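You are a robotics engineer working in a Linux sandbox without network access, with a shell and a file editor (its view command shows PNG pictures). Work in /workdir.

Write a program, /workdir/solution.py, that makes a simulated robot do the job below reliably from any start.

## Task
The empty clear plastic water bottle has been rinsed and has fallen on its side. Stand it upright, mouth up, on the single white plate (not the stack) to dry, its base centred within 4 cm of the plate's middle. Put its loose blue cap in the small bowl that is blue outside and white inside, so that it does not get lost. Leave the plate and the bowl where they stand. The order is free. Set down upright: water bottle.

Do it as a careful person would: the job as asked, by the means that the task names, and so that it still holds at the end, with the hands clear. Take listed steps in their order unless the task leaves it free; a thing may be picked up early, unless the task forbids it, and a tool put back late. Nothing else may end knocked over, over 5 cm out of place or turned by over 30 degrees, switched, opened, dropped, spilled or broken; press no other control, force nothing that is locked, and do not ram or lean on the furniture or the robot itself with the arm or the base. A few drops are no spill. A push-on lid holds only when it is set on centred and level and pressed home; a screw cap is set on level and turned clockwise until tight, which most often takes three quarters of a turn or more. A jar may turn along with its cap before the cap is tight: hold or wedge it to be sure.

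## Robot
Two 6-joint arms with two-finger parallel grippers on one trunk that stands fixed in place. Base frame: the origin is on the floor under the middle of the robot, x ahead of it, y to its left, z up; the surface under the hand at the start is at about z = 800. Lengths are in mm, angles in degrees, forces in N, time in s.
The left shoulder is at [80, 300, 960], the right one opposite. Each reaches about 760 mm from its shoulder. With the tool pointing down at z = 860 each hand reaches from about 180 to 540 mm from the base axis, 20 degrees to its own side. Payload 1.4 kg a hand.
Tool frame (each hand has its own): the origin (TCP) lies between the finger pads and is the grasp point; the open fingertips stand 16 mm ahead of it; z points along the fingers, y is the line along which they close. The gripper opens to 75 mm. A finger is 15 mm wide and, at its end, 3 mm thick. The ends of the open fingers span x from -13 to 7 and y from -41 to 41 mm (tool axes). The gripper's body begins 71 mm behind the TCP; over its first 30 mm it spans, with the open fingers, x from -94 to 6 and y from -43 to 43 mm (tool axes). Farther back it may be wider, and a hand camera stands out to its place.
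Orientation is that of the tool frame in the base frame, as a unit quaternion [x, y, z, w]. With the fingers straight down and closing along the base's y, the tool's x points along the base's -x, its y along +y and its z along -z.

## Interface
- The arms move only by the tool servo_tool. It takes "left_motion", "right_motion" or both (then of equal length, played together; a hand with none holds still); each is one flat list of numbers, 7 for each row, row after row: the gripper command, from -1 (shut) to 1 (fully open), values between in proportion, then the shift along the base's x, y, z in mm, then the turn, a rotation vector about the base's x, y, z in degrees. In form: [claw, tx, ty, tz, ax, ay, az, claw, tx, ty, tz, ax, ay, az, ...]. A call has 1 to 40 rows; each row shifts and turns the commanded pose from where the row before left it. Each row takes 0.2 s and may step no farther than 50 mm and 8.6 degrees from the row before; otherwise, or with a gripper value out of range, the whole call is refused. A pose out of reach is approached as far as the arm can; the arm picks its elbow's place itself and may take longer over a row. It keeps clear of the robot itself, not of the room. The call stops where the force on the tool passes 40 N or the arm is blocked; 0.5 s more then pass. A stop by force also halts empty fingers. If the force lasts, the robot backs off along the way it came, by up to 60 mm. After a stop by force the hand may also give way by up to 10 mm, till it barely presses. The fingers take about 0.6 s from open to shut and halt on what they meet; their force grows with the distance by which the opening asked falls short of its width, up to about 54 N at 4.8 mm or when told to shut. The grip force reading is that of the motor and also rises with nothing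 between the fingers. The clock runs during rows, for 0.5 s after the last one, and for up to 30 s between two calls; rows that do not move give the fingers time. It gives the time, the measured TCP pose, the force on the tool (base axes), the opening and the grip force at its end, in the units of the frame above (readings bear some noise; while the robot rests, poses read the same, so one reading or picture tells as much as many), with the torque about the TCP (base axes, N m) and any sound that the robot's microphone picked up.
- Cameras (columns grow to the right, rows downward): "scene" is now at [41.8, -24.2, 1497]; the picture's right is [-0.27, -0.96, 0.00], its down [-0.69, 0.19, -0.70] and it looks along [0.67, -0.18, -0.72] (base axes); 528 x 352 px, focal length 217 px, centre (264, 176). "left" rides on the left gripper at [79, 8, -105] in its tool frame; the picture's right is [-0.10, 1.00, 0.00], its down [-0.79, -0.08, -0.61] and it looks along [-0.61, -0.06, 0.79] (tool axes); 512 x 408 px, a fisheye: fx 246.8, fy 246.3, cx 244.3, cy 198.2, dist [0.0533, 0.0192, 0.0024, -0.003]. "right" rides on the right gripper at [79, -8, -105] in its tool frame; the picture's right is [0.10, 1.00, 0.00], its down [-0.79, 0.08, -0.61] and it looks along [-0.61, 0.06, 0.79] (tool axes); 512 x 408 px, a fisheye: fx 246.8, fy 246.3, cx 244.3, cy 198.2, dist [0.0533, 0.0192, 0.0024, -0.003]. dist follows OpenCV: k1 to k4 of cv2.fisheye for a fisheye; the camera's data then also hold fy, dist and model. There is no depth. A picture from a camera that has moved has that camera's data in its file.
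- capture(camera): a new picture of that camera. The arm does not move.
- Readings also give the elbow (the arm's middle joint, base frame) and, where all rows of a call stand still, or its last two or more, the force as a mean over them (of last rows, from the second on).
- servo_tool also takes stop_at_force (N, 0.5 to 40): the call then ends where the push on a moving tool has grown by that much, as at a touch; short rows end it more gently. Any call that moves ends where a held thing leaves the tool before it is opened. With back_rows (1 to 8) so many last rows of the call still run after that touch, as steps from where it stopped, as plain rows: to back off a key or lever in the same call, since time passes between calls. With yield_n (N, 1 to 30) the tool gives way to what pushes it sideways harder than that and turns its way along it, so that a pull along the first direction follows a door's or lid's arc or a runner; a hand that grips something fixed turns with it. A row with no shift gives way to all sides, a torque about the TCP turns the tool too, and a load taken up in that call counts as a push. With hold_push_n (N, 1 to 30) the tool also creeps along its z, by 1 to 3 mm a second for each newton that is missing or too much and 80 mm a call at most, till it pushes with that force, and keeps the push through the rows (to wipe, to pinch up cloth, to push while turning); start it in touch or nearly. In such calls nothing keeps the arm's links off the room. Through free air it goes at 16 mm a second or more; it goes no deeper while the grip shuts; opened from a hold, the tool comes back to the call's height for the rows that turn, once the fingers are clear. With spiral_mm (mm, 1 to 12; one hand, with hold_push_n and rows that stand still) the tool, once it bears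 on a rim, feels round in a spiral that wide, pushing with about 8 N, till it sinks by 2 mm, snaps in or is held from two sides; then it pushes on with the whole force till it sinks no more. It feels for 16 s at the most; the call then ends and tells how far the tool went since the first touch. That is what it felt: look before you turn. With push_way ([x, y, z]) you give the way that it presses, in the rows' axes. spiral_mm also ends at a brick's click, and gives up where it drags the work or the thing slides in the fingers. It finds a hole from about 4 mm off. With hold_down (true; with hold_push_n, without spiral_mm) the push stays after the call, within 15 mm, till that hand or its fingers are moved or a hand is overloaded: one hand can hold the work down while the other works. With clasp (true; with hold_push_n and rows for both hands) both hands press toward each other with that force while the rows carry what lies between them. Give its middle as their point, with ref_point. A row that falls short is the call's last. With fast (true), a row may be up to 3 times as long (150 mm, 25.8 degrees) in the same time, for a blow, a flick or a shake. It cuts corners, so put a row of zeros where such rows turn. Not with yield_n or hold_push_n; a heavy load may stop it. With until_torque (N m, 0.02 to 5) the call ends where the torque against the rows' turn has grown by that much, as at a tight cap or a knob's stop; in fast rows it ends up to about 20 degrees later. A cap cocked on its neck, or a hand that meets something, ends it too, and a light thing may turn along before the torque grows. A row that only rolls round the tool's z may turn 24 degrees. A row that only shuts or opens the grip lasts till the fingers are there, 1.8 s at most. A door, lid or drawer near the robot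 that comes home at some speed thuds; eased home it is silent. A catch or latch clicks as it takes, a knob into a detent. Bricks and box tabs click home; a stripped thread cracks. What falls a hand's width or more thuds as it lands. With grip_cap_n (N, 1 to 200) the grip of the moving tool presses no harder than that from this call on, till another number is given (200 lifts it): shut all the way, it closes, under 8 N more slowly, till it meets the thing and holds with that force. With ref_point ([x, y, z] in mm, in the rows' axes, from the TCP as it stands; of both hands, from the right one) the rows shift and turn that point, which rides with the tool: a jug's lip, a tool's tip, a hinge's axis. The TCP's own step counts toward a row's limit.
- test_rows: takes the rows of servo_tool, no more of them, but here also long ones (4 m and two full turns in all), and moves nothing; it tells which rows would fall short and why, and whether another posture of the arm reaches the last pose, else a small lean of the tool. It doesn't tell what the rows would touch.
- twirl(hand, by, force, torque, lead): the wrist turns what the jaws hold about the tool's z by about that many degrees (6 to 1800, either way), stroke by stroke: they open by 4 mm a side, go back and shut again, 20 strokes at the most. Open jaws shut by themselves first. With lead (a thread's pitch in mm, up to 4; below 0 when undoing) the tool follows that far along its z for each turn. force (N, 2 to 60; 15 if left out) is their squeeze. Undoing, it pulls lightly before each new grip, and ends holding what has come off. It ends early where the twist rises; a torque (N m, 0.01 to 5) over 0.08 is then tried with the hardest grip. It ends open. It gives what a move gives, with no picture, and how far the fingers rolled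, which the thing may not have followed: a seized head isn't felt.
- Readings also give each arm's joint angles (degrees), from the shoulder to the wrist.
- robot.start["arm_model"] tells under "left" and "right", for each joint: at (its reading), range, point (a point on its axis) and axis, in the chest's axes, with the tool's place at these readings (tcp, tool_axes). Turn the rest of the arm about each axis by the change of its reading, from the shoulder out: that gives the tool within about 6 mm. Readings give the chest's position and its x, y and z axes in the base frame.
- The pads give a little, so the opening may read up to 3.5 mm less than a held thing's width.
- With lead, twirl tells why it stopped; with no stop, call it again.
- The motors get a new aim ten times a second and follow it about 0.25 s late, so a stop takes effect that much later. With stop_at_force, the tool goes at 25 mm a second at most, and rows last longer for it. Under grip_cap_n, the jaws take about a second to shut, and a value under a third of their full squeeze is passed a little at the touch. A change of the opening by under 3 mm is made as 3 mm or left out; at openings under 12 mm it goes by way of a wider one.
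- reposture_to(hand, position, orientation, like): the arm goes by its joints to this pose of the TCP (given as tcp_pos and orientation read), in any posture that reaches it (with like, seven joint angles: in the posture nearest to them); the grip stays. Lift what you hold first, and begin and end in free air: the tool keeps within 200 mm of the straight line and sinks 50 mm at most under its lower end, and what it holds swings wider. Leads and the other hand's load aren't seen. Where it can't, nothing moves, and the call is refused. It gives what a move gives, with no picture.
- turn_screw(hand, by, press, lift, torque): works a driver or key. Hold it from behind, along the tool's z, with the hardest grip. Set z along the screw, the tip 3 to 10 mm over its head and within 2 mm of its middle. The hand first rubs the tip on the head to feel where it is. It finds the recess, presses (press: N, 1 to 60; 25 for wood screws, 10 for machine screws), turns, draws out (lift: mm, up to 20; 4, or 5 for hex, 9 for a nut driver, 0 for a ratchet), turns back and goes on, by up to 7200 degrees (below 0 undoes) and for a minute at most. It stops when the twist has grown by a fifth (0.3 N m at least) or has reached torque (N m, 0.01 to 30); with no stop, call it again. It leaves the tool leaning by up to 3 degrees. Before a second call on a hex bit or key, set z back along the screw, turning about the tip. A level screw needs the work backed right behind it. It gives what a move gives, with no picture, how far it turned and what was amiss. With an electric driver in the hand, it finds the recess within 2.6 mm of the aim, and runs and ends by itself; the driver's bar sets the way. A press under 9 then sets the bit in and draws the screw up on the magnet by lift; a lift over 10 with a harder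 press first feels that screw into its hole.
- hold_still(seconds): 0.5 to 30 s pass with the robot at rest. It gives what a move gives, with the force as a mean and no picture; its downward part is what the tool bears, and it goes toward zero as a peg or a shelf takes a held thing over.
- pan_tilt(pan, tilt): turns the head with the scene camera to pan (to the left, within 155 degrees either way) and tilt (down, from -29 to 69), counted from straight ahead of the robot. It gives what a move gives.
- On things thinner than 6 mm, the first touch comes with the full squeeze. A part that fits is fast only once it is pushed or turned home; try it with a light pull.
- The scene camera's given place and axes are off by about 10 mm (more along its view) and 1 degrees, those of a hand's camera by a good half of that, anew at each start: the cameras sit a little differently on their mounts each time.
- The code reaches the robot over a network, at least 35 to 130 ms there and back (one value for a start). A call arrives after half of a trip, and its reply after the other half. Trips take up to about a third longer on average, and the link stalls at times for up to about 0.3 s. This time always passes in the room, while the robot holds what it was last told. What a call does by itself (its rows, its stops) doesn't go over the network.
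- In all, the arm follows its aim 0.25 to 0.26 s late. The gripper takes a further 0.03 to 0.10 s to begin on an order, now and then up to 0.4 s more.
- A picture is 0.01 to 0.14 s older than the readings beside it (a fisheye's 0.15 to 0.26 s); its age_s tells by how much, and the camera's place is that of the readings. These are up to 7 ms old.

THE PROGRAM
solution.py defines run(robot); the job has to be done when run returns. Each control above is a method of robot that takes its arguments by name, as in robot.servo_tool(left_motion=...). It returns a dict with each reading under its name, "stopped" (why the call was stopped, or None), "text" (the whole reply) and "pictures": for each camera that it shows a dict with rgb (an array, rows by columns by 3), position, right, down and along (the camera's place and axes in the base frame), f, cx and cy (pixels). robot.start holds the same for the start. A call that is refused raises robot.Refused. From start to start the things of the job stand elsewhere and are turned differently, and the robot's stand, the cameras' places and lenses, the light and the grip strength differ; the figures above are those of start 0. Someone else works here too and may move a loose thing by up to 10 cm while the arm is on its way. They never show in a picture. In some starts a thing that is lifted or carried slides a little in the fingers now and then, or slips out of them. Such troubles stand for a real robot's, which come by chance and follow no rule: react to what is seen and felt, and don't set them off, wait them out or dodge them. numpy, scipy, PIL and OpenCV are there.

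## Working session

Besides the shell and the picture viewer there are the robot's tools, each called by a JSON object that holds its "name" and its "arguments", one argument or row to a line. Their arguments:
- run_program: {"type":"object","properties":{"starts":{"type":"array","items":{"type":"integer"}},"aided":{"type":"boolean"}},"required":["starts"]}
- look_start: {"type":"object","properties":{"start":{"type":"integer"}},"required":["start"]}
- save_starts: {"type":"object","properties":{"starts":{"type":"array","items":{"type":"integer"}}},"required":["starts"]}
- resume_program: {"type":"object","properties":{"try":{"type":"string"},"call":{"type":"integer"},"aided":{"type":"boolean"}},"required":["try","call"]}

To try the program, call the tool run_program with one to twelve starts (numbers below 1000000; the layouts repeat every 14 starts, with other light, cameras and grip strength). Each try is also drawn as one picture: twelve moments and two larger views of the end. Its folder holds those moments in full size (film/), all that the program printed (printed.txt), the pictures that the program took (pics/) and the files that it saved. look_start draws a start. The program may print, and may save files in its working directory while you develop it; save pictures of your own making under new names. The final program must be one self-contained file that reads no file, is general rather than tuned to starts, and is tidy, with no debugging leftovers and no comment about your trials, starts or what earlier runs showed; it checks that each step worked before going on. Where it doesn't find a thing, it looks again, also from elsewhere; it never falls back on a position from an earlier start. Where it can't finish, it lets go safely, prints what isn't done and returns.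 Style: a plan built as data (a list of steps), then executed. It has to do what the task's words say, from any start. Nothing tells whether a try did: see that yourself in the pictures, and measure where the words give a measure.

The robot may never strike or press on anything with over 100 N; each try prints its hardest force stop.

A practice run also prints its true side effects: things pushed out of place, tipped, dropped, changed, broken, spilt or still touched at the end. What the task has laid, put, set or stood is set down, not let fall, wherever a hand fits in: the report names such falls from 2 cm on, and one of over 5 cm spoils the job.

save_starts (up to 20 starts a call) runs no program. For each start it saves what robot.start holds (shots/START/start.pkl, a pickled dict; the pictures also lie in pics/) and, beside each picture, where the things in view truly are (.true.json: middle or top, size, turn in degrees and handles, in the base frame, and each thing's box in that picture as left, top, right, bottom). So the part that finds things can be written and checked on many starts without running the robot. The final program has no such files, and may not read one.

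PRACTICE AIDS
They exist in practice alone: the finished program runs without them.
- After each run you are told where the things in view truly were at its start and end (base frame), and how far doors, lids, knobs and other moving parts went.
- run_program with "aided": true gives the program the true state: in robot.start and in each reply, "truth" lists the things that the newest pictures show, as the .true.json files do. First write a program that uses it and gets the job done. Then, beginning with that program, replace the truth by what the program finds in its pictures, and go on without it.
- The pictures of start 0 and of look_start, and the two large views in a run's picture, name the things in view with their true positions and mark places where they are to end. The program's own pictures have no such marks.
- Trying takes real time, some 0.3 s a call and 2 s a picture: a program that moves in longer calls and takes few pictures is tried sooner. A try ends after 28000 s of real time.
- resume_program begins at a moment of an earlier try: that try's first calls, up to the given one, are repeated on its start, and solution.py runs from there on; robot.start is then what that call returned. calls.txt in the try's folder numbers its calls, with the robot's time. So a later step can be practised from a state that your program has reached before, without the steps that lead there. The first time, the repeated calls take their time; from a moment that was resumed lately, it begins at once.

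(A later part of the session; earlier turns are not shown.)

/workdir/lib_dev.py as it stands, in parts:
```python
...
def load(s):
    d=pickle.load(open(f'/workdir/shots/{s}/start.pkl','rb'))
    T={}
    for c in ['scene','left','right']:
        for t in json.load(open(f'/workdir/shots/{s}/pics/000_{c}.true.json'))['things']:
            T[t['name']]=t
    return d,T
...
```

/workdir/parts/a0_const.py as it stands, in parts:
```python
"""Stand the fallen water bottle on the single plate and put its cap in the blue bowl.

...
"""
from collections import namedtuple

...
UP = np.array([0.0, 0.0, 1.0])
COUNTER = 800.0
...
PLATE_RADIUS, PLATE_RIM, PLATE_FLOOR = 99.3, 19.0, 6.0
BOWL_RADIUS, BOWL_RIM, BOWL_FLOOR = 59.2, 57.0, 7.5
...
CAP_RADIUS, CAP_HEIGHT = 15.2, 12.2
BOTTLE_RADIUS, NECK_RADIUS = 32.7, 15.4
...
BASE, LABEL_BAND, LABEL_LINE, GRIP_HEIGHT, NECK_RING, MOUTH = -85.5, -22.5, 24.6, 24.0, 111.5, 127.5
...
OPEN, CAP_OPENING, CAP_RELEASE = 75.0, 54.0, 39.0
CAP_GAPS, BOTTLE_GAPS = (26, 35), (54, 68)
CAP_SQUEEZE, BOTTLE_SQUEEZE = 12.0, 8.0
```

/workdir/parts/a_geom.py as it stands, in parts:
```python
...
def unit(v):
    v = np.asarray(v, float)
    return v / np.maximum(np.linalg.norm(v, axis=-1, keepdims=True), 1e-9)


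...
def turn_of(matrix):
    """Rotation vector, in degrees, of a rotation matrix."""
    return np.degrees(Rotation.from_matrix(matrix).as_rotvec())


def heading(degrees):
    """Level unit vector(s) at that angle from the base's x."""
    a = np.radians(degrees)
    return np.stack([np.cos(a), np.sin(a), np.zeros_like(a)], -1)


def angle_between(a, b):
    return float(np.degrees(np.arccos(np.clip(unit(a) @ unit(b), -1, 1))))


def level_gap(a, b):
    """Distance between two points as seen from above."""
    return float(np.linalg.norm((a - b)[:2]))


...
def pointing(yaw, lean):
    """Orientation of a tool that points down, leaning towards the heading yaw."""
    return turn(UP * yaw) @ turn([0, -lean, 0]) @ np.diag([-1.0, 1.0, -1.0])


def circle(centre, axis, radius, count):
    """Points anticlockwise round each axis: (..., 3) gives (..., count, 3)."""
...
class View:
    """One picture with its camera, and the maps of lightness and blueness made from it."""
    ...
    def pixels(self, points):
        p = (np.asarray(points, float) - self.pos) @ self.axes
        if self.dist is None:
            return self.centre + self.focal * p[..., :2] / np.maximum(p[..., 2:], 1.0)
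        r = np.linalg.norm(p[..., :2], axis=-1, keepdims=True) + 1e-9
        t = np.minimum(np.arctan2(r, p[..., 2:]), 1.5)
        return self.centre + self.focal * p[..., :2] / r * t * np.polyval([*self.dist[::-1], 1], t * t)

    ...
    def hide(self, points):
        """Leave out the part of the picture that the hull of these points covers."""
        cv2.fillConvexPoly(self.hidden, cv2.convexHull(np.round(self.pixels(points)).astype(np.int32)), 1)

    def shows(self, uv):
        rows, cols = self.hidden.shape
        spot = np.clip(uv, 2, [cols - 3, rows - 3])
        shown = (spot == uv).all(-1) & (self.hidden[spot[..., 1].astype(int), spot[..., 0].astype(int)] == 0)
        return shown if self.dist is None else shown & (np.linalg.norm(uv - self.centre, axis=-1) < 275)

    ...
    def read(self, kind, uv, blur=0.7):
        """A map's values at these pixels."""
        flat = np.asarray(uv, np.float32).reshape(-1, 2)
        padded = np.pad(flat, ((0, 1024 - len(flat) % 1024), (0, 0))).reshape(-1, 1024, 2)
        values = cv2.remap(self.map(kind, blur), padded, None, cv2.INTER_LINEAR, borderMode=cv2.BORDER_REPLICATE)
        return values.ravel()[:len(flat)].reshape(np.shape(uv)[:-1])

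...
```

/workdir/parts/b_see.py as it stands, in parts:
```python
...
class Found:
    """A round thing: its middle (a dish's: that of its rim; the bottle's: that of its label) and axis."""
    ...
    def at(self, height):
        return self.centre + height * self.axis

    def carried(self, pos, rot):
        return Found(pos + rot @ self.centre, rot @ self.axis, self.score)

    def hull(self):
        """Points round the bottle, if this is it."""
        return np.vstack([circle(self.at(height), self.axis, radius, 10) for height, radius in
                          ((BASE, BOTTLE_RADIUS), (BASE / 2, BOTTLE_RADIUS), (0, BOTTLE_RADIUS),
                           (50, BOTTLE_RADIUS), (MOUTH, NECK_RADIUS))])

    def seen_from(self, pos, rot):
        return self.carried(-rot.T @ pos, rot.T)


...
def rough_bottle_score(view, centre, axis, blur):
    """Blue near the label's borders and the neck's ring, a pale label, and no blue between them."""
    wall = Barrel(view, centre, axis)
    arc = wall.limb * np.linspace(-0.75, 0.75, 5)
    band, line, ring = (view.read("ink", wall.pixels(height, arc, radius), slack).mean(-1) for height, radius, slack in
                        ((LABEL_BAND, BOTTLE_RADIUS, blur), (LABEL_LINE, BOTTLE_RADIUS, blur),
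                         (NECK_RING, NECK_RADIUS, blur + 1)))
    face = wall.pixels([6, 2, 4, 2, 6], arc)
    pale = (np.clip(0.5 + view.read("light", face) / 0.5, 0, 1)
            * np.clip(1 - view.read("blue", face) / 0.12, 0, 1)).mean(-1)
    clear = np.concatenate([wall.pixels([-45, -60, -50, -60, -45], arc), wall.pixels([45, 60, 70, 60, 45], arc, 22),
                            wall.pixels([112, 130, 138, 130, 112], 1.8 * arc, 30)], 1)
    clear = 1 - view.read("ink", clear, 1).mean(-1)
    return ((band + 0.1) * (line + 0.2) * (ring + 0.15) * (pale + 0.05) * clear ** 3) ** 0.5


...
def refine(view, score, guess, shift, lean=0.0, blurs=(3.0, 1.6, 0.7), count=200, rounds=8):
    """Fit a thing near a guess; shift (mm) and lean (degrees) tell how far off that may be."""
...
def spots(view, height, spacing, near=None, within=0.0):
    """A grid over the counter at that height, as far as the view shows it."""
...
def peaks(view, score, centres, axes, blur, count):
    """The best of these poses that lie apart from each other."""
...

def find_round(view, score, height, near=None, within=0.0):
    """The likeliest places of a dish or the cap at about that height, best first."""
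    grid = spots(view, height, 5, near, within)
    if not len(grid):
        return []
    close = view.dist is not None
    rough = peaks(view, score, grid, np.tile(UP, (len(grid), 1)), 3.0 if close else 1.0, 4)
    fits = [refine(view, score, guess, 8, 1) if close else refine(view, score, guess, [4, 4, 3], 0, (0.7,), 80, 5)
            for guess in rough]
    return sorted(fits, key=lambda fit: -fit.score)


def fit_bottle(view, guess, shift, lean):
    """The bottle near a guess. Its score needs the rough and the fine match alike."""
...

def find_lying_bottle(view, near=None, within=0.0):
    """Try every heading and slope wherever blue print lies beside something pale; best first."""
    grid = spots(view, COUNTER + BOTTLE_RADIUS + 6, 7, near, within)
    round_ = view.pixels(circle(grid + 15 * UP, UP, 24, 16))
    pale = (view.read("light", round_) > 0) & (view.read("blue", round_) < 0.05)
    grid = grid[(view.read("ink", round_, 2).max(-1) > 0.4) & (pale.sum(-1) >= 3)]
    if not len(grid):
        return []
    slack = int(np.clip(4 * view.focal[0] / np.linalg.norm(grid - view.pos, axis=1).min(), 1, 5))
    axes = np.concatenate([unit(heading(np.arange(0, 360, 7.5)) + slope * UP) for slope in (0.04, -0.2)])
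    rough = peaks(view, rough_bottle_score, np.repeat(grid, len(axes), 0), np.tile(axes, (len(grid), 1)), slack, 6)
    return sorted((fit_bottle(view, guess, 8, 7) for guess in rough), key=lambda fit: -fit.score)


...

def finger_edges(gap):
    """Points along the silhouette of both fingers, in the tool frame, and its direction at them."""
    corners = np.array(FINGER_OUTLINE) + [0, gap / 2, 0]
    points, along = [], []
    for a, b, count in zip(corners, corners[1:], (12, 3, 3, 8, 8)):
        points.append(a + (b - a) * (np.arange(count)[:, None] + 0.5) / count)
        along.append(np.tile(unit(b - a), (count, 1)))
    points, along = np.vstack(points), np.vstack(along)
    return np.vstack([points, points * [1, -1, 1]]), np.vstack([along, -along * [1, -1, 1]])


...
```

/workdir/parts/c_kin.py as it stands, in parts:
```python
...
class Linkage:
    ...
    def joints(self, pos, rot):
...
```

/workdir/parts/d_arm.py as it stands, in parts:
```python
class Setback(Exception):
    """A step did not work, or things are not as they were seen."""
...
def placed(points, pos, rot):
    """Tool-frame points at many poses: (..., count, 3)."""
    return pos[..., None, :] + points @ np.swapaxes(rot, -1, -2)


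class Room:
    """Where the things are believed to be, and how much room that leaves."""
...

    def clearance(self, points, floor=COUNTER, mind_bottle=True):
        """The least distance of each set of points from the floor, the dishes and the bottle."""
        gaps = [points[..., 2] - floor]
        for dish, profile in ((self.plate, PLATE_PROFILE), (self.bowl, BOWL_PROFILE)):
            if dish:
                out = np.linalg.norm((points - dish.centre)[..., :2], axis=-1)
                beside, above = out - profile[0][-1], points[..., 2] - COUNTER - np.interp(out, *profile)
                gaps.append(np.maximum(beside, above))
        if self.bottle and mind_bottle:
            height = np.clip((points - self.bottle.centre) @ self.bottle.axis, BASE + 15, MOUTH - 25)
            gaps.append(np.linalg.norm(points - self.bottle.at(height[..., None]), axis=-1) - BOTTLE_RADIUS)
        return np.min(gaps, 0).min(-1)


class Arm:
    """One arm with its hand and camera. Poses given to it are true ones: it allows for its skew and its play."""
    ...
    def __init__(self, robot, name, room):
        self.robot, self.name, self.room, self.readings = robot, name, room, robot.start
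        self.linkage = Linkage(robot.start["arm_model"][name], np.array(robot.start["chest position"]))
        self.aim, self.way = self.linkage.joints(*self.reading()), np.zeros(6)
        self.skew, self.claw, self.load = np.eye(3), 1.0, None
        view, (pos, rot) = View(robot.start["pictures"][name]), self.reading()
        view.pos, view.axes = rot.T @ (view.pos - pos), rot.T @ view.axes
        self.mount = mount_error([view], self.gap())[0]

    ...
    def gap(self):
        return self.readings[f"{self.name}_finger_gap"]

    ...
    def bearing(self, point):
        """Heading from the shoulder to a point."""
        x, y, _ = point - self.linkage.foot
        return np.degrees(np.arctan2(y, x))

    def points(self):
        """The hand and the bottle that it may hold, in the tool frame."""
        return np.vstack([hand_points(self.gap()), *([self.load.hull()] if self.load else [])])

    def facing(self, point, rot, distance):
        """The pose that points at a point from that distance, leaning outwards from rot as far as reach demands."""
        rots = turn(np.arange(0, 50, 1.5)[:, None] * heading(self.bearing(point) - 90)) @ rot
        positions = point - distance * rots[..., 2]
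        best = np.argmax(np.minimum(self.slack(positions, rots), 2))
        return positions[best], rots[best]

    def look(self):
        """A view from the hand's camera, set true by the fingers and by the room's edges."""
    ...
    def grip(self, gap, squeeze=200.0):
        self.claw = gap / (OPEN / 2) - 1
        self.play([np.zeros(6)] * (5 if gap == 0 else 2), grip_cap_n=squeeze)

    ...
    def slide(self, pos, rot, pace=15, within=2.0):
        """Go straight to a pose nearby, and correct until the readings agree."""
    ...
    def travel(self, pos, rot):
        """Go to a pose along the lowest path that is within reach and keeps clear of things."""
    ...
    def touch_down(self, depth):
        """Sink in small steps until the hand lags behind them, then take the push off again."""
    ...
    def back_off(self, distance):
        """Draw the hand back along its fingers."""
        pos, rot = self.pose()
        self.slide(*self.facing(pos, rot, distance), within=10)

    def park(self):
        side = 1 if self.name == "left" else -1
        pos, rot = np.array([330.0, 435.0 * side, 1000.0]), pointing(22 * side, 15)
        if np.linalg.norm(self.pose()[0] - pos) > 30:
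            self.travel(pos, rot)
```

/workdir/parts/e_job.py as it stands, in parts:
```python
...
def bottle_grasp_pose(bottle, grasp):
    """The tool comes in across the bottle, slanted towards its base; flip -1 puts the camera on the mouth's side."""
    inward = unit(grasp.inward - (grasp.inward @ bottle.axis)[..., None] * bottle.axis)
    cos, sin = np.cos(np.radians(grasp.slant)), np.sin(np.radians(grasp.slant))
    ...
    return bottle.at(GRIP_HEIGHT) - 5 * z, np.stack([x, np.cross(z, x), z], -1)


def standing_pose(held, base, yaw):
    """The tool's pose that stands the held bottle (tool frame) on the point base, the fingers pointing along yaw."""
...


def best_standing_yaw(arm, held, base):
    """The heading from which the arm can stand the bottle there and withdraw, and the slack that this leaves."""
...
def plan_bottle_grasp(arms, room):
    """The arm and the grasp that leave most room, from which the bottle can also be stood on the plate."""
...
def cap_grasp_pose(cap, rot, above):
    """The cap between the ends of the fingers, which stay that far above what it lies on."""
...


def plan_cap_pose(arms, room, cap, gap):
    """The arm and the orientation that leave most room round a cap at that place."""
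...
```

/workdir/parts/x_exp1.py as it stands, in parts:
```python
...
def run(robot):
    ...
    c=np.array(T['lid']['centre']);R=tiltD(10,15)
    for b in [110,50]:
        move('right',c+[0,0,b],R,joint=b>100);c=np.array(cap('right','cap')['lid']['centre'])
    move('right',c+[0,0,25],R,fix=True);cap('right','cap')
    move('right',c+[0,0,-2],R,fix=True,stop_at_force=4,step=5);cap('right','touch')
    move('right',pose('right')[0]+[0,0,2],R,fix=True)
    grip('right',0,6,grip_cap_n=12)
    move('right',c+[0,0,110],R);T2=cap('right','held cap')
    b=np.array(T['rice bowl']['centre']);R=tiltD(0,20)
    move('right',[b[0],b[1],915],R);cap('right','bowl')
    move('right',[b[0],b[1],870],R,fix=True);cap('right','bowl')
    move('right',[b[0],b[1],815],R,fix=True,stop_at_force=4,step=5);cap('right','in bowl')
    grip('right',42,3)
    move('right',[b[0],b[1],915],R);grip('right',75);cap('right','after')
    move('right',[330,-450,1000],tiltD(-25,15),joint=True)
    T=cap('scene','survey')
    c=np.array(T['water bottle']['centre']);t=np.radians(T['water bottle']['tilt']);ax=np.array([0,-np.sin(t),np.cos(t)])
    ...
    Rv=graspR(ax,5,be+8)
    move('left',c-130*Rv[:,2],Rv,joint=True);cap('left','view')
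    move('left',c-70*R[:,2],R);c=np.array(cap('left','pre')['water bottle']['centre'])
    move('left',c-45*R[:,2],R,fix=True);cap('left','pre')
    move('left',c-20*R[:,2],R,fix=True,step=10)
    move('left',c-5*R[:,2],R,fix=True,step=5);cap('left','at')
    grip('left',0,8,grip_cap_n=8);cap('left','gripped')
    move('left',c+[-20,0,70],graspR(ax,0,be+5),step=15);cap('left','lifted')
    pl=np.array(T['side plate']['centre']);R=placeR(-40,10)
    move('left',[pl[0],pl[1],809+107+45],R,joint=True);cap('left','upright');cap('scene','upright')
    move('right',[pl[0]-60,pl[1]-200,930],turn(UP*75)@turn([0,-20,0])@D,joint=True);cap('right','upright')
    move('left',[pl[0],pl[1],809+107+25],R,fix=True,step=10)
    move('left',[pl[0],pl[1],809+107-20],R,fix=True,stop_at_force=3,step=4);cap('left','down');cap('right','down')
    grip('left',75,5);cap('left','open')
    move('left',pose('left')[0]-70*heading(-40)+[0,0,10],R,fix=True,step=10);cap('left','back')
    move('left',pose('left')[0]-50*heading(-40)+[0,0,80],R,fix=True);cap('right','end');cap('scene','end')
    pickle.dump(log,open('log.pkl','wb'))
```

```bash
cd /workdir; python - <<'E'
p='/workdir/parts/b_see.py';s=open(p).read()
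old=s[s.index('    band, line, ring = (view.read("ink"'):s.index('    face = wall.pixels([6')]
new='''    band, line = (view.read("ink", wall.pixels(height, arc), blur).mean(-1) for height in (LABEL_BAND, LABEL_LINE))
    neck = wall.pixels(NECK_RING, arc, NECK_RADIUS)
    ring = np.where(view.shows(neck), view.read("ink", neck, blur + 1), 0.5).mean(-1)
'''
s=s.replace(old,new)
old=s[s.index('def find_lying_bottle'):s.index('def finger_edges')]
new='''def find_bottle(view, near=None, within=0.0, lying=True):
    """The likeliest poses of the bottle, best first: upright, or lying where blue print is beside something pale."""
    upright = spots(view, COUNTER + PLATE_FLOOR - BASE, 5, near, within)
    flat = spots(view, COUNTER + BOTTLE_RADIUS + 6, 7, near, within if lying else 0.0)
    round_ = view.pixels(circle(flat + 15 * UP, UP, 24, 16))
    pale = (view.read("light", round_) > 0) & (view.read("blue", round_) < 0.05)
    flat = flat[(view.read("ink", round_, 2).max(-1) > 0.4) & (pale.sum(-1) >= 3)]
    slopes = np.concatenate([unit(heading(np.arange(0, 360, 7.5)) + slope * UP) for slope in (0.04, -0.2)])
    slack = 1 if view.dist is None else 4
    fits = []
    for grid, axes, count in ((upright, UP[None], 2), (flat, slopes, 5)):
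        rough = peaks(view, rough_bottle_score, np.repeat(grid, len(axes), 0), np.tile(axes, (len(grid), 1)), slack, count)
        fits += [fit_bottle(view, guess, 8, 7) for guess in rough]
    return sorted(fits, key=lambda fit: -fit.score)


'''
s=s.replace(old,new)
s=s.replace('''    if not len(grid):
        return []
    close''','''    close''')
open(p,'w').write(s)
p='/workdir/parts/d_arm.py';s=open(p).read()
s=s.replace('''    def clearance(self''','''    def plate_floor(self):
        return np.array([*self.plate.centre[:2], COUNTER + PLATE_FLOOR])

    def clearance(self''')
open(p,'w').write(s)
E
cat > parts/f_steps.py <<'E'


# ---------------------------------------------------------------- the job

# How each thing is looked for: its finder, the score that it must reach, and the hand's stance (rise, distance, lean).
Kind = namedtuple("Kind", "name find least rise distance lean")
PLATE = Kind("plate", partial(find_round, plate_score, COUNTER + PLATE_RIM), 0.5, 40, 160, 38)
BOWL = Kind("bowl", partial(find_round, bowl_score, COUNTER + BOWL_RIM), 0.45, -10, 110, 10)
CAP = Kind("cap", partial(find_round, cap_score, COUNTER + CAP_HEIGHT / 2), 0.42, 0, 135, 10)
BOTTLE = Kind("bottle", find_bottle, 0.33, 0, 170, 15)
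HEAD_POSES = ((-8, 55), (4, 60), (-22, 52))
SWEEP = [np.array([x, y, COUNTER + 30.0]) for y in (-100, 100, -300, 300, -480) for x in (440, 600)]


class Job:
    """The steps of the job. Each checks its own result, and raises Setback if that is not right."""

    def __init__(self, robot):
        self.robot, self.room = robot, Room()
        self.arms = [Arm(robot, name, self.room) for name in ("left", "right")]
        self.arm, self.hints, self.surveys, self.taken_from = self.arms[0], {}, 0, None

    def use(self, arm):
        if arm is not self.arm:
            self.arm.park()
        self.arm = arm
        return arm

    def overview(self):
        return View(self.robot.capture(camera="scene")["pictures"]["scene"])

    def survey(self):
        """Note from the head camera, with the arms out of the way, where each thing seems to be."""
        for arm in self.arms:
            arm.park()
        pan, tilt = HEAD_POSES[self.surveys % len(HEAD_POSES)]
        self.robot.pan_tilt(pan=pan, tilt=tilt)
        self.surveys += 1
        view = self.overview()
        for kind in (PLATE, BOWL, BOTTLE, CAP):
            self.hints[kind] = [fit for fit in kind.find(view) if fit.score > 0.4 * kind.least]
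            setattr(self.room, kind.name, next(iter(self.hints[kind]), None))
            if kind is BOTTLE and self.room.bottle:
                view.hide(self.room.bottle.hull())

    def view_of(self, kind, spot):
        """Bring a hand to where it sees that spot without coming near anything, and look."""
        holding = self.arm.claw == -1
        arm = self.use(self.arm if holding else min(self.arms, key=lambda arm: level_gap(arm.linkage.foot, spot - [0, -120, 0] * np.sign(kind is PLATE or kind is BOTTLE))))
        stances = [arm.facing(spot + kind.rise * UP, pointing(arm.bearing(spot) + yaw, kind.lean), kind.distance + back)
                   for back in (0, 50, 100) for yaw in (0, -35, 35)]
        arm.travel(*max(stances, key=lambda pose: min(self.room.clearance(placed(arm.points(), *pose)) - 35,
                                                      4 * arm.slack(*pose), 0)))
        return arm.look()

    def sight(self, kind, view, near):
        """Measure a thing that should be near that point, if this view shows it."""
        fits = kind.find(view, near, 150)
        if not fits or fits[0].score < kind.least:
            return None
        setattr(self.room, kind.name, fits[0])
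        return fits[0]

    def seek(self, kind):
        """Look at a thing with a hand's camera: where it seemed to be, else all over the counter."""
        known = getattr(self.room, kind.name)
        for spot in [fit.centre for fit in [*([known] if known else []), *self.hints[kind][1:3]]] + SWEEP:
            for _ in range(3):
                view = self.view_of(kind, spot)
                fit = self.sight(kind, view, spot)
                if not fit:
                    break
                if level_gap(fit.centre, spot) < 50:
                    return view
                spot = fit.centre
        raise Setback(f"the {kind.name} is not to be seen")

    def track(self, kind, view):
        """Measure a thing again from close by."""
        last = getattr(self.room, kind.name)
        if kind is BOTTLE:
            fit = fit_bottle(view, last, 8, 6)
        else:
            fit = refine(view, kind.find.args[0], Found(last.centre), 7, 1)
        if fit.score < kind.least:
            raise Setback(f"the {kind.name} is no longer where it was")
        setattr(self.room, kind.name, fit)
        return fit

    def check_grip(self, gaps, name):
        if not gaps[0] < self.arm.gap() < gaps[1]:
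            raise Setback(f"the {name} is not in the fingers")

    # The cap

    def cap_is_in_bowl(self):
        view, bowl = self.seek(BOWL), self.room.bowl
        cap = refine(view, cap_score, Found(bowl.at(BOWL_FLOOR + CAP_HEIGHT / 2 - BOWL_RIM)), [10, 10, 3], 8)
        return cap.score > CAP.least and level_gap(cap.centre, bowl.centre) < 35

    def find_cap(self):
        view = self.seek(CAP)
        if self.room.plate:
            self.sight(PLATE, view, self.room.plate.centre)

    def grasp_cap(self):
        arm, rot = plan_cap_pose(self.arms, self.room, self.room.cap, CAP_OPENING)
        self.use(arm).grip(CAP_OPENING)
        arm.travel(*cap_grasp_pose(self.room.cap, rot, 65))
        for above in (22, 1.5):
            arm.slide(*cap_grasp_pose(self.track(CAP, arm.look()), rot, above))
        self.track(CAP, arm.look())
        self.taken_from = pos, rot = arm.pose()
        self.cap_in_hand = self.room.cap.seen_from(pos, rot).centre * [1, 0, 1]
        arm.grip(0, CAP_SQUEEZE)
        self.check_grip(CAP_GAPS, "cap")
        arm.slide(*arm.facing(pos + 65 * UP, rot, 0), within=10)
        self.check_grip(CAP_GAPS, "cap")

    def lower_cap(self):
        arm = self.arm
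        self.seek(BOWL)
        floor = self.room.bowl.at(BOWL_FLOOR - BOWL_RIM)
        rot = arm.facing(floor + 60 * UP, pointing(arm.bearing(floor), 18), 0)[1]

        def pose(above):
            return self.room.bowl.centre + (BOWL_FLOOR - BOWL_RIM + CAP_HEIGHT / 2 + above) * UP - rot @ self.cap_in_hand, rot

        arm.slide(*pose(58), pace=20, within=4)
        self.track(BOWL, arm.look())
        arm.slide(*pose(3))
        self.check_grip(CAP_GAPS, "cap")

    def release_cap(self):
        arm = self.arm
        arm.grip(CAP_RELEASE)
        pos, rot = arm.pose()
        arm.slide(*arm.facing(pos + 75 * UP, rot, 0), within=10)
        arm.grip(OPEN)

    # The bottle

    def bottle_is_on_plate(self):
        view, plate = self.seek(PLATE), self.room.plate
        fits = find_bottle(view, plate.centre, PLATE_RADIUS, lying=False)
        if not fits or fits[0].score < BOTTLE.least:
            return False
        bottle = self.room.bottle = fits[0]
        return angle_between(bottle.axis, UP) < 7 and level_gap(bottle.at(BASE / 2), plate.centre) < 30

    def find_bottle(self):
        self.seek(BOTTLE)

    def grasp_bottle(self):
        arm, grasp = plan_bottle_grasp(self.arms, self.room)
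        self.use(arm).travel(*arm.facing(*bottle_grasp_pose(self.room.bottle, grasp), 105))
        self.track(BOTTLE, arm.look())
        arm, grasp = plan_bottle_grasp([arm], self.room)
        for distance in (52, 0):
            arm.slide(*arm.facing(*bottle_grasp_pose(self.room.bottle, grasp), distance))
            self.track(BOTTLE, arm.look())
        self.taken_from = pos, rot = arm.pose()
        held = self.room.bottle.seen_from(pos, rot)
        if np.linalg.norm(held.at(GRIP_HEIGHT) - [0, 0, 5]) > 14:
            raise Setback("the bottle is not between the fingers")
        arm.grip(0, BOTTLE_SQUEEZE)
        self.check_grip(BOTTLE_GAPS, "bottle")
        arm.load, self.room.bottle = Found(held.centre * [1, 0, 1], held.axis * [1, 0, 1]), None
        arm.slide(*arm.facing(pos + 58 * UP, rot, 0), within=10)
        self.held_bottle(arm.look())

    def held_bottle(self, view):
        """Measure how the bottle sits in the fingers now."""
        self.check_grip(BOTTLE_GAPS, "bottle")
        pos, rot = self.arm.pose()
        fit = max((fit_bottle(view, self.arm.load.carried(pos, rot), *doubt) for doubt in ((3, 3), (12, 12))),
                  key=lambda fit: fit.score)
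        if fit.score < BOTTLE.least:
            raise Setback("the bottle has shifted in the fingers")
        self.arm.load = fit.seen_from(pos, rot)
        return fit

    def turn_bottle(self):
        arm = self.arm
        self.held_bottle(self.seek(PLATE))
        self.yaw, slack = best_standing_yaw(arm, arm.load, self.room.plate_floor())
        if slack < -5:
            raise Setback("the bottle cannot be stood from this grip")
        arm.travel(*standing_pose(arm.load, self.room.plate_floor() + 55 * UP, self.yaw))
        self.held_bottle(arm.look())

    def lower_bottle(self):
        arm = self.arm
        for _ in range(4):
            arm.slide(*standing_pose(arm.load, self.room.plate_floor() + 20 * UP, self.yaw), pace=10, within=4)
            self.overview()
            if angle_between(self.held_bottle(arm.look()).axis, UP) < 2.5:
                break
        arm.touch_down(52)
        bottle = self.held_bottle(arm.look())
        if angle_between(bottle.axis, UP) > 6:
            raise Setback("the bottle leans")

    def release_bottle(self):
        arm = self.arm
        pos, rot = arm.pose()
        self.room.bottle, arm.load = arm.load.carried(pos, rot), None
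        arm.grip(OPEN)
        arm.back_off(70)

    def recover(self):
        """Put down what is still held, and draw the hand away."""
        arm = self.arm
        if arm.claw == -1 and arm.gap() > 8:
            pos, rot = self.taken_from
            arm.travel(*arm.facing(pos + 55 * UP, rot, 0))
            arm.slide(pos + 10 * UP, rot, within=4)
            arm.touch_down(40)
            arm.grip(min(arm.gap() + 15, OPEN))
        arm.load = None
        arm.back_off(70)
        arm.grip(OPEN)


Errand = namedtuple("Errand", "goal is_done steps")
PLAN = [
    Errand("put the cap in the bowl", Job.cap_is_in_bowl,
           [Job.find_cap, Job.grasp_cap, Job.lower_cap, Job.release_cap]),
    Errand("stand the bottle on the plate", Job.bottle_is_on_plate,
           [Job.find_bottle, Job.grasp_bottle, Job.turn_bottle, Job.lower_bottle, Job.release_bottle]),
]
ATTEMPTS = 5


def carry_out(job, errand):
    """Work at an errand until a look shows it done; after a setback, start from a new survey."""
    for _ in range(ATTEMPTS):
        try:
            if not job.hints:
                job.survey()
            if errand.is_done(job):
                return True
            for step in errand.steps:
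                step(job)
            if errand.is_done(job):
                return True
            raise Setback("the result does not look right")
        except (Setback, job.robot.Refused) as setback:
            print(f"Setback while trying to {errand.goal}: {setback}")
            job.hints = {}
            with suppress(Setback, job.robot.Refused):
                job.recover()
    return False


def run(robot):
    job = Job(robot)
    undone = [errand.goal for errand in PLAN if not carry_out(job, errand)]
    for arm in job.arms:
        with suppress(Setback, robot.Refused):
            arm.park()
    print(f"Not done: {'; '.join(undone)}" if undone else "Done.")
E
sed -i 's/^from collections import namedtuple/from collections import namedtuple\nfrom contextlib import suppress\nfrom functools import partial/' parts/a0_const.py
sed -i 's/^def find_round(view, score, height/def find_round(score, height, view/' parts/b_see.py
cat > parts/z_dev.py <<'E'


# ---- development wrapper
import pickle, sys, time, traceback
np.set_printoptions(precision=1, suppress=True, linewidth=200)
LOG, TRUTH, STATE = [], {}, {}
def _caller():
    f, names = sys._getframe(2), []
    while f:
        if isinstance(f.f_locals.get('self'), Job) and f.f_code.co_name[0] not in '_<': names.append(f.f_code.co_name)
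        f = f.f_back
    return '/'.join(names[::-1])
class Spy:
    def __init__(self, robot):
        self.r, self.Refused, self.start = robot, robot.Refused, robot.start
        STATE['last'] = robot.start; LOG.append(dict(tag='start', kw={}, reply=robot.start)); self.note(robot.start); self.n = 0
    def note(self, r):
        for t in r.get('truth') or []:
            if t['name'] in ('water bottle', 'lid', 'side plate', 'rice bowl'):
                old = TRUTH.get(t['name'])
                if old and t['name'] in ('side plate', 'rice bowl') and np.linalg.norm(np.subtract(old['centre'], t['centre'])) > 2: print('   !! truth moved', t['name'], old['centre'], t['centre'])
                TRUTH[t['name']] = t
    def __getattr__(self, name):
        def call(**kw):
            tag = _caller(); r = getattr(self.r, name)(**kw); self.n += 1; STATE['n'] = self.n
            if 'left_tcp_pos' in r: STATE['last'] = r
            LOG.append(dict(tag=tag, name=name, kw=kw, reply=r, last={k: v for k, v in STATE['last'].items() if k not in ('pictures', 'text', 'truth')}, n=self.n)); self.note(r)
            if r.get('stopped'): print('   STOP', self.n, r['stopped'])
            for l in r.get('text', '').split('\n'):
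                if 'sound' in l or 'heard' in l: print('   ', self.n, l)
            return r
        return call
def _truth(name):
    t = TRUTH.get({'plate': 'side plate', 'bowl': 'rice bowl', 'cap': 'lid', 'bottle': 'water bottle'}[name])
    return (np.array(t['centre']) + [0, 0, {'plate': 9, 'bowl': 28}.get(name, 0)], t['tilt']) if t else (np.zeros(3), 0)
def _show(name, fit):
    if not fit: return f'{name} none'
    c, tilt = _truth(name); mid = fit.at(21) if name == 'bottle' else fit.centre
    return f"{name} {fit.score:.2f} at {mid.round()} " + (f"err {mid - c} " if TRUTH else '') + (f"tilt {angle_between(fit.axis, UP):.1f}/{tilt} hd {np.degrees(np.arctan2(fit.axis[1], fit.axis[0])):.0f}" if name == 'bottle' else '')
def _wrap(cls, name, after):
    inner = getattr(cls, name)
    def outer(self, *a, **k):
        try: out = inner(self, *a, **k)
        except Setback as e:
            if cls is Job: print(f'  {STATE.get("n")} {name} raised {e}')
            raise
        after(self, out, *a, **k); return out
    setattr(cls, name, outer)
def _moved(what):
    def after(arm, out, pos, rot, *a, **k):
        p, r = arm.pose()
        print(f"{STATE['n']} t{arm.readings['clock']:.0f} {arm.name} {what} {pos.round()} err {p - pos} {np.linalg.norm(turn_of(r @ rot.T)):.1f}deg slack {arm.slack(pos, rot):.0f} lean {angle_between(rot[:, 2], -UP):.0f} gap {arm.gap()}")
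    return after
def _looked(arm, view):
    LOG[-1].update(view=(view.pos, view.axes, view.hidden), pose=arm.pose(), skew=arm.skew, load=arm.load and vars(arm.load), room={k: v and vars(v) for k, v in vars(arm.room).items()})
    print(f"{STATE['n']}   look {LOG[-1]['tag']} skew {turn_of(arm.skew)}")
_wrap(Arm, 'slide', _moved('slide')); _wrap(Arm, 'travel', _moved('travel')); _wrap(Arm, 'look', _looked)
_wrap(Arm, 'grip', lambda arm, out, gap, *a: print(f"{STATE['n']} grip {gap} -> {arm.gap()} {arm.readings[arm.name + '_finger_force']}"))
_wrap(Arm, 'touch_down', lambda arm, out, d: print(f"{STATE['n']} touched", [round(e['last'][arm.name + '_tcp_pos'][2], 1) for e in LOG[-12:] if 'last' in e]))
_wrap(Job, 'sight', lambda job, out, kind, *a: print('     sight', _show(kind.name, out)))
_wrap(Job, 'track', lambda job, out, kind, *a: print('     track', _show(kind.name, out)))
_wrap(Job, 'held_bottle', lambda job, out, *a: print('     held', _show('bottle', out), 'grip', job.arm.load.at(GRIP_HEIGHT), 'slant', np.degrees(job.arm.load.axis[1:])))
_wrap(Job, 'survey', lambda job, out: [print('     hint', ' | '.join(_show(k.name, f) for f in h[:3])) for k, h in job.hints.items()])
_run = run
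def run(robot):
    try: _run(Spy(robot))
    except Exception: traceback.print_exc(file=sys.stdout)
    finally: pickle.dump(LOG, open('log.pkl', 'wb'))
E
cat > build.sh <<'E'
cd /workdir/parts; cat a0_const.py a_geom.py b_see.py c_kin.py d_arm.py e_job.py f_steps.py > ../clean.py
if [ "$1" = final ]; then cp ../clean.py ../solution.py; else cat ../clean.py z_dev.py > ../solution.py; fi
E
sh build.sh; cat > /tmp/t.py <<'E'
import sys,time;sys.path.insert(0,'/workdir')
from lib_dev import *
from clean import *
np.set_printoptions(precision=1,suppress=True,linewidth=200)
class R: pass
for s in [0,1,2,3,8,13]:
    d,T=load(s);r=R();r.start=d;t=time.time();job=Job(r);room=job.room
    room.plate=Found(np.array(T['side plate']['centre'])+9*UP);room.bowl=Found(np.array(T['rice bowl']['centre'])+28*UP);room.cap=Found(T['lid']['centre'])
    ti=np.radians(T['water bottle']['tilt']);ax=np.array([0,-np.sin(ti),np.cos(ti)]);room.bottle=Found(np.array(T['water bottle']['centre'])-21*ax,ax)
    t1=time.time();arm,g=plan_bottle_grasp(job.arms,room);pos,rot=bottle_grasp_pose(room.bottle,g);t2=time.time()
    print(s,arm.name,g,pos,arm.slack(pos,rot),best_standing_yaw(arm,room.bottle.seen_from(pos,rot),room.plate_floor()),arm.bearing(room.plate.centre),t1-t,t2-t1)
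    arm,rot=plan_cap_pose(job.arms,room,room.cap,54);pos,rot=cap_grasp_pose(room.cap,rot,1.5);print('  ',arm.name,pos,arm.joints(pos,rot),room.cap.seen_from(pos,rot).centre,angle_between(rot[:,2],-UP))
    if s==0:
      for hd in range(0,360,20):
        room.bottle=Found([480,30,840],heading(hd))
        try:
            arm,g=plan_bottle_grasp(job.arms,room);pos,rot=bottle_grasp_pose(room.bottle,g);print('     ',hd,arm.name,g,arm.slack(pos,rot),best_standing_yaw(arm,room.bottle.seen_from(pos,rot),room.plate_floor()))
        except Setback as e: print('     ',hd,e)
    v=View(d['pictures']['scene']);t=time.time();print([(k.name,[round(f.score,2) for f in k.find(v)]) for k in (PLATE,BOWL,BOTTLE,CAP)],time.time()-t)
E
python /tmp/t.py
```

```text
0 left Grasp(inward=array([ 0.2, -0. , -1. ]), slant=12, flip=1) [528.8 131.  841.8] 19.113713494494164 (np.float64(-36.89980260950741), np.float64(8.0)) -36.89980260950741 0.18740296363830566 0.014929056167602539
   right [ 449.4 -205.9  818.4] [ 13.5  34.3  96.3  44.4  14.2 -70.3] [-2.5  0.  13.5] 14.999999999999996
      0 no grasp reaches the bottle
      20 no grasp reaches the bottle
      40 no grasp reaches the bottle
      60 left Grasp(inward=array([ 0.1, -0.1, -1. ]), slant=12, flip=1) 16.341061148302856 (np.float64(-36.89980260950741), np.float64(8.0))
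      80 left Grasp(inward=array([-0.,  0., -1.]), slant=12, flip=1) 8.777233512916126 (np.float64(-36.89980260950741), np.float64(8.0))
      100 left Grasp(inward=array([ 0.,  0., -1.]), slant=20, flip=-1) 31.343531241243653 (np.float64(28.10019739049259), np.float64(3.0476580535203937))
      120 left Grasp(inward=array([ 0.,  0., -1.]), slant=20, flip=-1) 37.85022693071892 (np.float64(28.10019739049259), np.float64(3.047658053520408))
      140 right Grasp(inward=array([ 0.1,  0.1, -1. ]), slant=12, flip=1) 14.271658010850103 (np.float64(32.934583071672996), np.float64(8.0))
      160 right Grasp(inward=array([ 0.1,  0.2, -1. ]), slant=20, flip=-1) 33.41084660103277 (np.float64(97.93458307167299), np.float64(5.813287771207911))
      180 right Grasp(inward=array([ 0. ,  0.2, -1. ]), slant=20, flip=-1) 38.45272306542062 (np.float64(97.93458307167299), np.float64(5.8132877712078965))
      200 right Grasp(inward=array([-0.1,  0.2, -1. ]), slant=20, flip=-1) 38.212765719393694 (np.float64(97.93458307167299), np.float64(5.8132877712078965))
      220 left Grasp(inward=array([ 0., -0., -1.]), slant=12, flip=1) 14.380606038363709 (np.float64(-36.89980260950741), np.float64(8.0))
      240 right Grasp(inward=array([-0.1,  0.1, -1. ]), slant=20, flip=-1) 25.468107538322855 (np.float64(97.93458307167299), np.float64(5.8132877712078965))
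      260 right Grasp(inward=array([-0.,  0., -1.]), slant=20, flip=-1) 19.752477035913977 (np.float64(97.93458307167299), np.float64(5.813287771207868))
      280 right Grasp(inward=array([-0., -0., -1.]), slant=20, flip=1) 3.9733819658144967 (np.float64(32.934583071672996), np.float64(8.0))
      300 right Grasp(inward=array([ 0.2,  0.1, -1. ]), slant=12, flip=1) 20.39902208422896 (np.float64(32.934583071672996), np.float64(8.0))
      320 right Grasp(inward=array([ 0.2,  0.2, -1. ]), slant=12, flip=1) 19.156560253569666 (np.float64(32.934583071672996), np.float64(8.0))
      340 no grasp reaches the bottle
[('plate', [0.61, 0.49, 0.47, 0.38]), ('bowl', [0.47, 0.17, 0.13, 0.08]), ('bottle', [np.float32(0.61), np.float32(0.52), np.float32(0.52), np.float32(0.17), np.float32(0.16), np.float32(0.1), np.float32(0.07)]), ('cap', [0.81, 0.64, 0.37, 0.32])] 2.7298974990844727
1 left Grasp(inward=array([ 0.4,  0.2, -0.9]), slant=12, flip=1) [532.9  98.1 846.4] 20.56914086054504 (np.float64(-27.985316723477034), np.float64(8.0)) -27.985316723477034 0.15752840042114258 0.013783693313598633
   right [ 444.3 -201.5  818.4] [ 14.4  31.3 101.8  31.9  -0.    0. ] [-2.5  0.  13.5] 14.999999999999996
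[('plate', [0.6, 0.59, 0.37, 0.34]), ('bowl', [0.42, 0.41, 0.05, 0.03]), ('bottle', [np.float32(0.46), np.float32(0.44), np.float32(0.43), np.float32(0.42), np.float32(0.17), np.float32(0.15), np.float32(0.11)]), ('cap', [0.75, 0.52, 0.52, 0.38])] 2.532944440841675
2 left Grasp(inward=array([ 0.4, -0. , -0.9]), slant=12, flip=1) [577.9  92.2 845.6] 19.187310945337828 (np.float64(-32.82612943911245), np.float64(8.0)) -32.82612943911245 0.15993618965148926 0.013283252716064453
   right [ 494.1 -250.7  818.4] [ 6.5 39.2 88.6 37.2  0.  -0. ] [-2.5 -0.  13.5] 14.999999999999996
[('plate', [0.61, 0.37, 0.35, 0.33]), ('bowl', [0.26, 0.09, 0.07, 0.07]), ('bottle', [np.float32(0.56), np.float32(0.55), np.float32(0.5), np.float32(0.29), np.float32(0.29), np.float32(0.2), np.float32(0.19)]), ('cap', [0.68, 0.64, 0.62, 0.31])] 2.188014030456543
3 left Grasp(inward=array([ 0.2,  0. , -1. ]), slant=12, flip=1) [484.2 127.9 838.7] 18.759382170373783 (np.float64(-43.571825739802165), np.float64(8.0)) -43.571825739802165 0.1495065689086914 0.01335763931274414
   right [ 393.2 -203.4  818.2] [ 15.5  17.4 124.   16.9   4.1 -10.1] [-2.5 -0.  14.2] 21.999999999999996
[('plate', [0.64, 0.31, 0.26, 0.24]), ('bowl', [0.6, 0.59, 0.26, 0.2]), ('bottle', [np.float32(0.64), np.float32(0.37), np.float32(0.22), np.float32(0.17), np.float32(0.15), np.float32(0.12), np.float32(0.1)]), ('cap', [0.79, 0.64, 0.63, 0.42])] 2.668003797531128
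8 left Grasp(inward=array([ 0.3, -0. , -1. ]), slant=12, flip=1) [530.5  83.  840.7] 15.680456422677032 (np.float64(-36.422496595625006), np.float64(8.0)) -36.422496595625006 0.14893603324890137 0.014009714126586914
   right [ 444.1 -250.8  818.4] [  7.3  29.5 104.7  30.8  -0.    0. ] [-2.5  0.  13.5] 14.999999999999996
[('plate', [0.68, 0.43, 0.4, 0.36]), ('bowl', [0.15, 0.14, 0.12, 0.07]), ('bottle', [np.float32(0.43), np.float32(0.36), np.float32(0.34), np.float32(0.17), np.float32(0.13), np.float32(0.05), np.float32(0.03)]), ('cap', [0.76, 0.58, 0.56, 0.35])] 2.4468815326690674
13 left Grasp(inward=array([ 0.3,  0. , -1. ]), slant=12, flip=1) [534.5 120.9 836.6] 22.913201608214713 (np.float64(-34.79847112768259), np.float64(8.0)) -34.79847112768259 0.15165376663208008 0.013471841812133789
   right [ 444.3 -201.5  818.4] [ 14.3  31.2 101.9  31.9   0.   -0. ] [-2.5  0.  13.5] 14.999999999999996
[('plate', [0.63, 0.29, 0.28, 0.27]), ('bowl', [0.12, 0.1, 0.05, 0.03]), ('bottle', [np.float32(0.47), np.float32(0.42), np.float32(0.36), np.float32(0.35), np.float32(0.31), np.float32(0.09), np.float32(0.05)]), ('cap', [0.8, 0.67, 0.64, 0.41])] 2.5979878902435303
```

{"name": "run_program", "arguments": {
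  "starts": [3],
  "aided": true
}}

```text
start 3: the program ran to its end; ended at 6 s after 4 calls; force stops 0; side effects: none; picture: runs/005_start3/film.png
truly, at the start (base frame, mm): water bottle middle [485.0, 132.0, 834.0], turned 176.0 degrees; side plate middle [434.0, -56.0, 810.0], turned -98.0 degrees; lid middle [400.0, -200.0, 806.0], turned -90.0 degrees; rice bowl middle [472.0, -295.0, 829.0], turned 179.0 degrees; sink stopper middle [480.0, 280.0, 813.0], turned 0.0 degrees; top left unit drawer middle [449.0, 605.0, 689.0], slid to 0.0 (shut 0.0, open 273.0); blue colander middle [751.0, -396.0, 860.0], turned -90.0 degrees; sesame oil bottle middle [716.0, 491.0, 870.0], turned -30.0 degrees; bottle cap middle [716.0, 491.0, 917.0], turned -30.0 degrees; vinegar bottle middle [771.0, 449.0, 880.0], turned -20.0 degrees; bottle cap middle [771.0, 449.0, 954.0], turned -20.0 degrees; chilli oil bottle middle [763.0, 506.0, 877.0], turned -50.0 degrees; bottle cap middle [763.0, 506.0, 930.0], turned -50.0 degrees; top right unit drawer middle [449.0, -675.0, 688.0], slid to 0.0 (shut 0.0, open 273.0); jar lid middle [738.0, 578.0, 902.0], turned -90.0 degrees; pepper jar middle [738.0, 578.0, 863.0], turned -90.0 degrees
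truly, at the end (base frame, mm): water bottle middle [485.0, 132.0, 834.0], turned 176.0 degrees; side plate middle [434.0, -56.0, 810.0], turned -98.0 degrees; lid middle [400.0, -200.0, 806.0], turned -90.0 degrees; rice bowl middle [472.0, -295.0, 829.0], turned 179.0 degrees; sink stopper middle [480.0, 280.0, 813.0], turned 0.0 degrees; top left unit drawer middle [449.0, 605.0, 689.0], slid to 0.0 (shut 0.0, open 273.0); bottle cap middle [716.0, 491.0, 917.0], turned -30.0 degrees; top right unit drawer middle [449.0, -675.0, 688.0], slid to 0.0 (shut 0.0, open 273.0); sesame oil bottle middle [716.0, 491.0, 870.0], turned -30.0 degrees; nail brush middle [630.0, -670.0, 817.0], turned -75.0 degrees; jar lid middle [738.0, 578.0, 902.0], turned -90.0 degrees; bottle cap middle [771.0, 449.0, 954.0], turned -20.0 degrees; bottle cap middle [763.0, 506.0, 930.0], turned -50.0 degrees; blue colander middle [751.0, -396.0, 860.0], turned -90.0 degrees
truly, parts that move: top left unit drawer slides from 0 (shut) to 273 (open) mm: 0 at the start, 0 to 0 on the way, 0 at the end; top right unit drawer slides from 0 (shut) to 273 (open) mm: 0 at the start, 0 to 0 on the way, 0 at the end
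1 t2 left travel [ 330.  435. 1000.] err [-0.8  0.  -1.1] 0.2deg slack 13 lean 15 gap 75.0
2 t5 right travel [ 330. -435. 1000.] err [-2.2 -0.6 -1.5] 0.4deg slack 13 lean 15 gap 75.0
     hint plate 0.66 at [435. -52. 819.] err [ 0.9  4.4 -0.3]  | plate 0.27 at [694.  48. 820.] err [260.4 103.9   1.4]  | plate 0.25 at [670. -98. 818.] err [235.7 -41.6  -1.1] 
     hint bowl 0.89 at [ 477. -289.  857.] err [5.1 6.3 0.2]  | bowl 0.88 at [ 475. -289.  860.] err [3.1 6.4 3.1]  | bowl 0.29 at [724. -71. 861.] err [251.5 223.9   4.1] 
     hint bottle 0.85 at [489. 137. 828.] err [ 3.8  4.5 -6.3] tilt 94.2/91 hd -89 | bottle 0.75 at [485. 135. 833.] err [-0.   2.6 -0.9] tilt 98.2/91 hd -84 | bottle 0.74 at [484. 134. 835.] err [-1.4  2.1  1.1] tilt 98.5/91 hd -84
     hint cap 0.81 at [ 404. -195.  806.] err [ 4.1  5.  -0.1]  | cap 0.42 at [ 441. -293.  806.] err [ 40.5 -93.1  -0.4]  | cap 0.42 at [ 464. -258.  804.] err [ 64.1 -57.5  -2.2] 
Traceback (most recent call last):
  File "solution.py", line 1108, in run
    try: _run(Spy(robot))
         ~~~~^^^^^^^^^^^^
  File "solution.py", line 1038, in run
    undone = [errand.goal for errand in PLAN if not carry_out(job, errand)]
                                                    ~~~~~~~~~^^^^^^^^^^^^^
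  File "solution.py", line 1021, in carry_out
    if errand.is_done(job):
       ~~~~~~~~~~~~~~^^^^^
  File "solution.py", line 877, in cap_is_in_bowl
    view, bowl = self.seek(BOWL), self.room.bowl
                 ~~~~~~~~~^^^^^^
  File "solution.py", line 849, in seek
    view = self.view_of(kind, spot)
  File "solution.py", line 829, in view_of
    arm = self.use(self.arm if holding else min(self.arms, key=lambda arm: level_gap(arm.linkage.foot, spot - [0, -120, 0] * np.sign(kind is PLATE or kind is BOTTLE))))
                                            ~~~^^^^^^^^^^^^^^^^^^^^^^^^^^^^^^^^^^^^^^^^^^^^^^^^^^^^^^^^^^^^^^^^^^^^^^^^^^^^^^^^^^^^^^^^^^^^^^^^^^^^^^^^^^^^^^^^^^^^^^^^
  File "solution.py", line 829, in <lambda>
    arm = self.use(self.arm if holding else min(self.arms, key=lambda arm: level_gap(arm.linkage.foot, spot - [0, -120, 0] * np.sign(kind is PLATE or kind is BOTTLE))))
                                                                                                                             ~~~~~~~^^^^^^^^^^^^^^^^^^^^^^^^^^^^^^^^^
numpy._core._exceptions._UFuncNoLoopError: ufunc 'sign' did not contain a loop with signature matching types <class 'numpy.dtypes.BoolDType'> -> None
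```

```bash
cd /workdir; python - <<'E'
p='/workdir/parts/f_steps.py';s=open(p).read()
a=s.index('        holding = self.arm.claw');b=s.index('        stances = ')
s=s[:a]+'''        left, right = self.arms
        arm = self.arm if self.arm.claw == -1 else self.use(left if spot[1] > kind.divide else right)
'''+s[b:]
s=s.replace('''# How each thing is looked for: its finder, the score that it must reach, and the hand's stance (rise, distance, lean).
Kind = namedtuple("Kind", "name find least rise distance lean")''','''# How each thing is looked for: its finder, the score that it must reach, the y beyond which the left hand looks,
# and the hand's stance: how far over the thing it aims, from what distance and with what lean.
Kind = namedtuple("Kind", "name find least divide rise distance lean")''')
s=s.replace('0.5, 40, 160, 38','0.5, -150, 40, 160, 38').replace('0.45, -10, 110, 10','0.45, 50, -10, 110, 10').replace('0.42, 0, 135, 10','0.42, 50, 0, 135, 10').replace('0.33, 0, 170, 15','0.33, -50, 0, 170, 15')
open(p,'w').write(s)
E
sh build.sh; wc -l parts/*.py clean.py
```

```text
    36 parts/a0_const.py
   148 parts/a_geom.py
   274 parts/b_see.py
    51 parts/c_kin.py
   195 parts/d_arm.py
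    76 parts/e_job.py
   263 parts/f_steps.py
    83 parts/x_exp1.py
    67 parts/x_exp2.py
    68 parts/z_dev.py
  1043 clean.py
  2304 total
```

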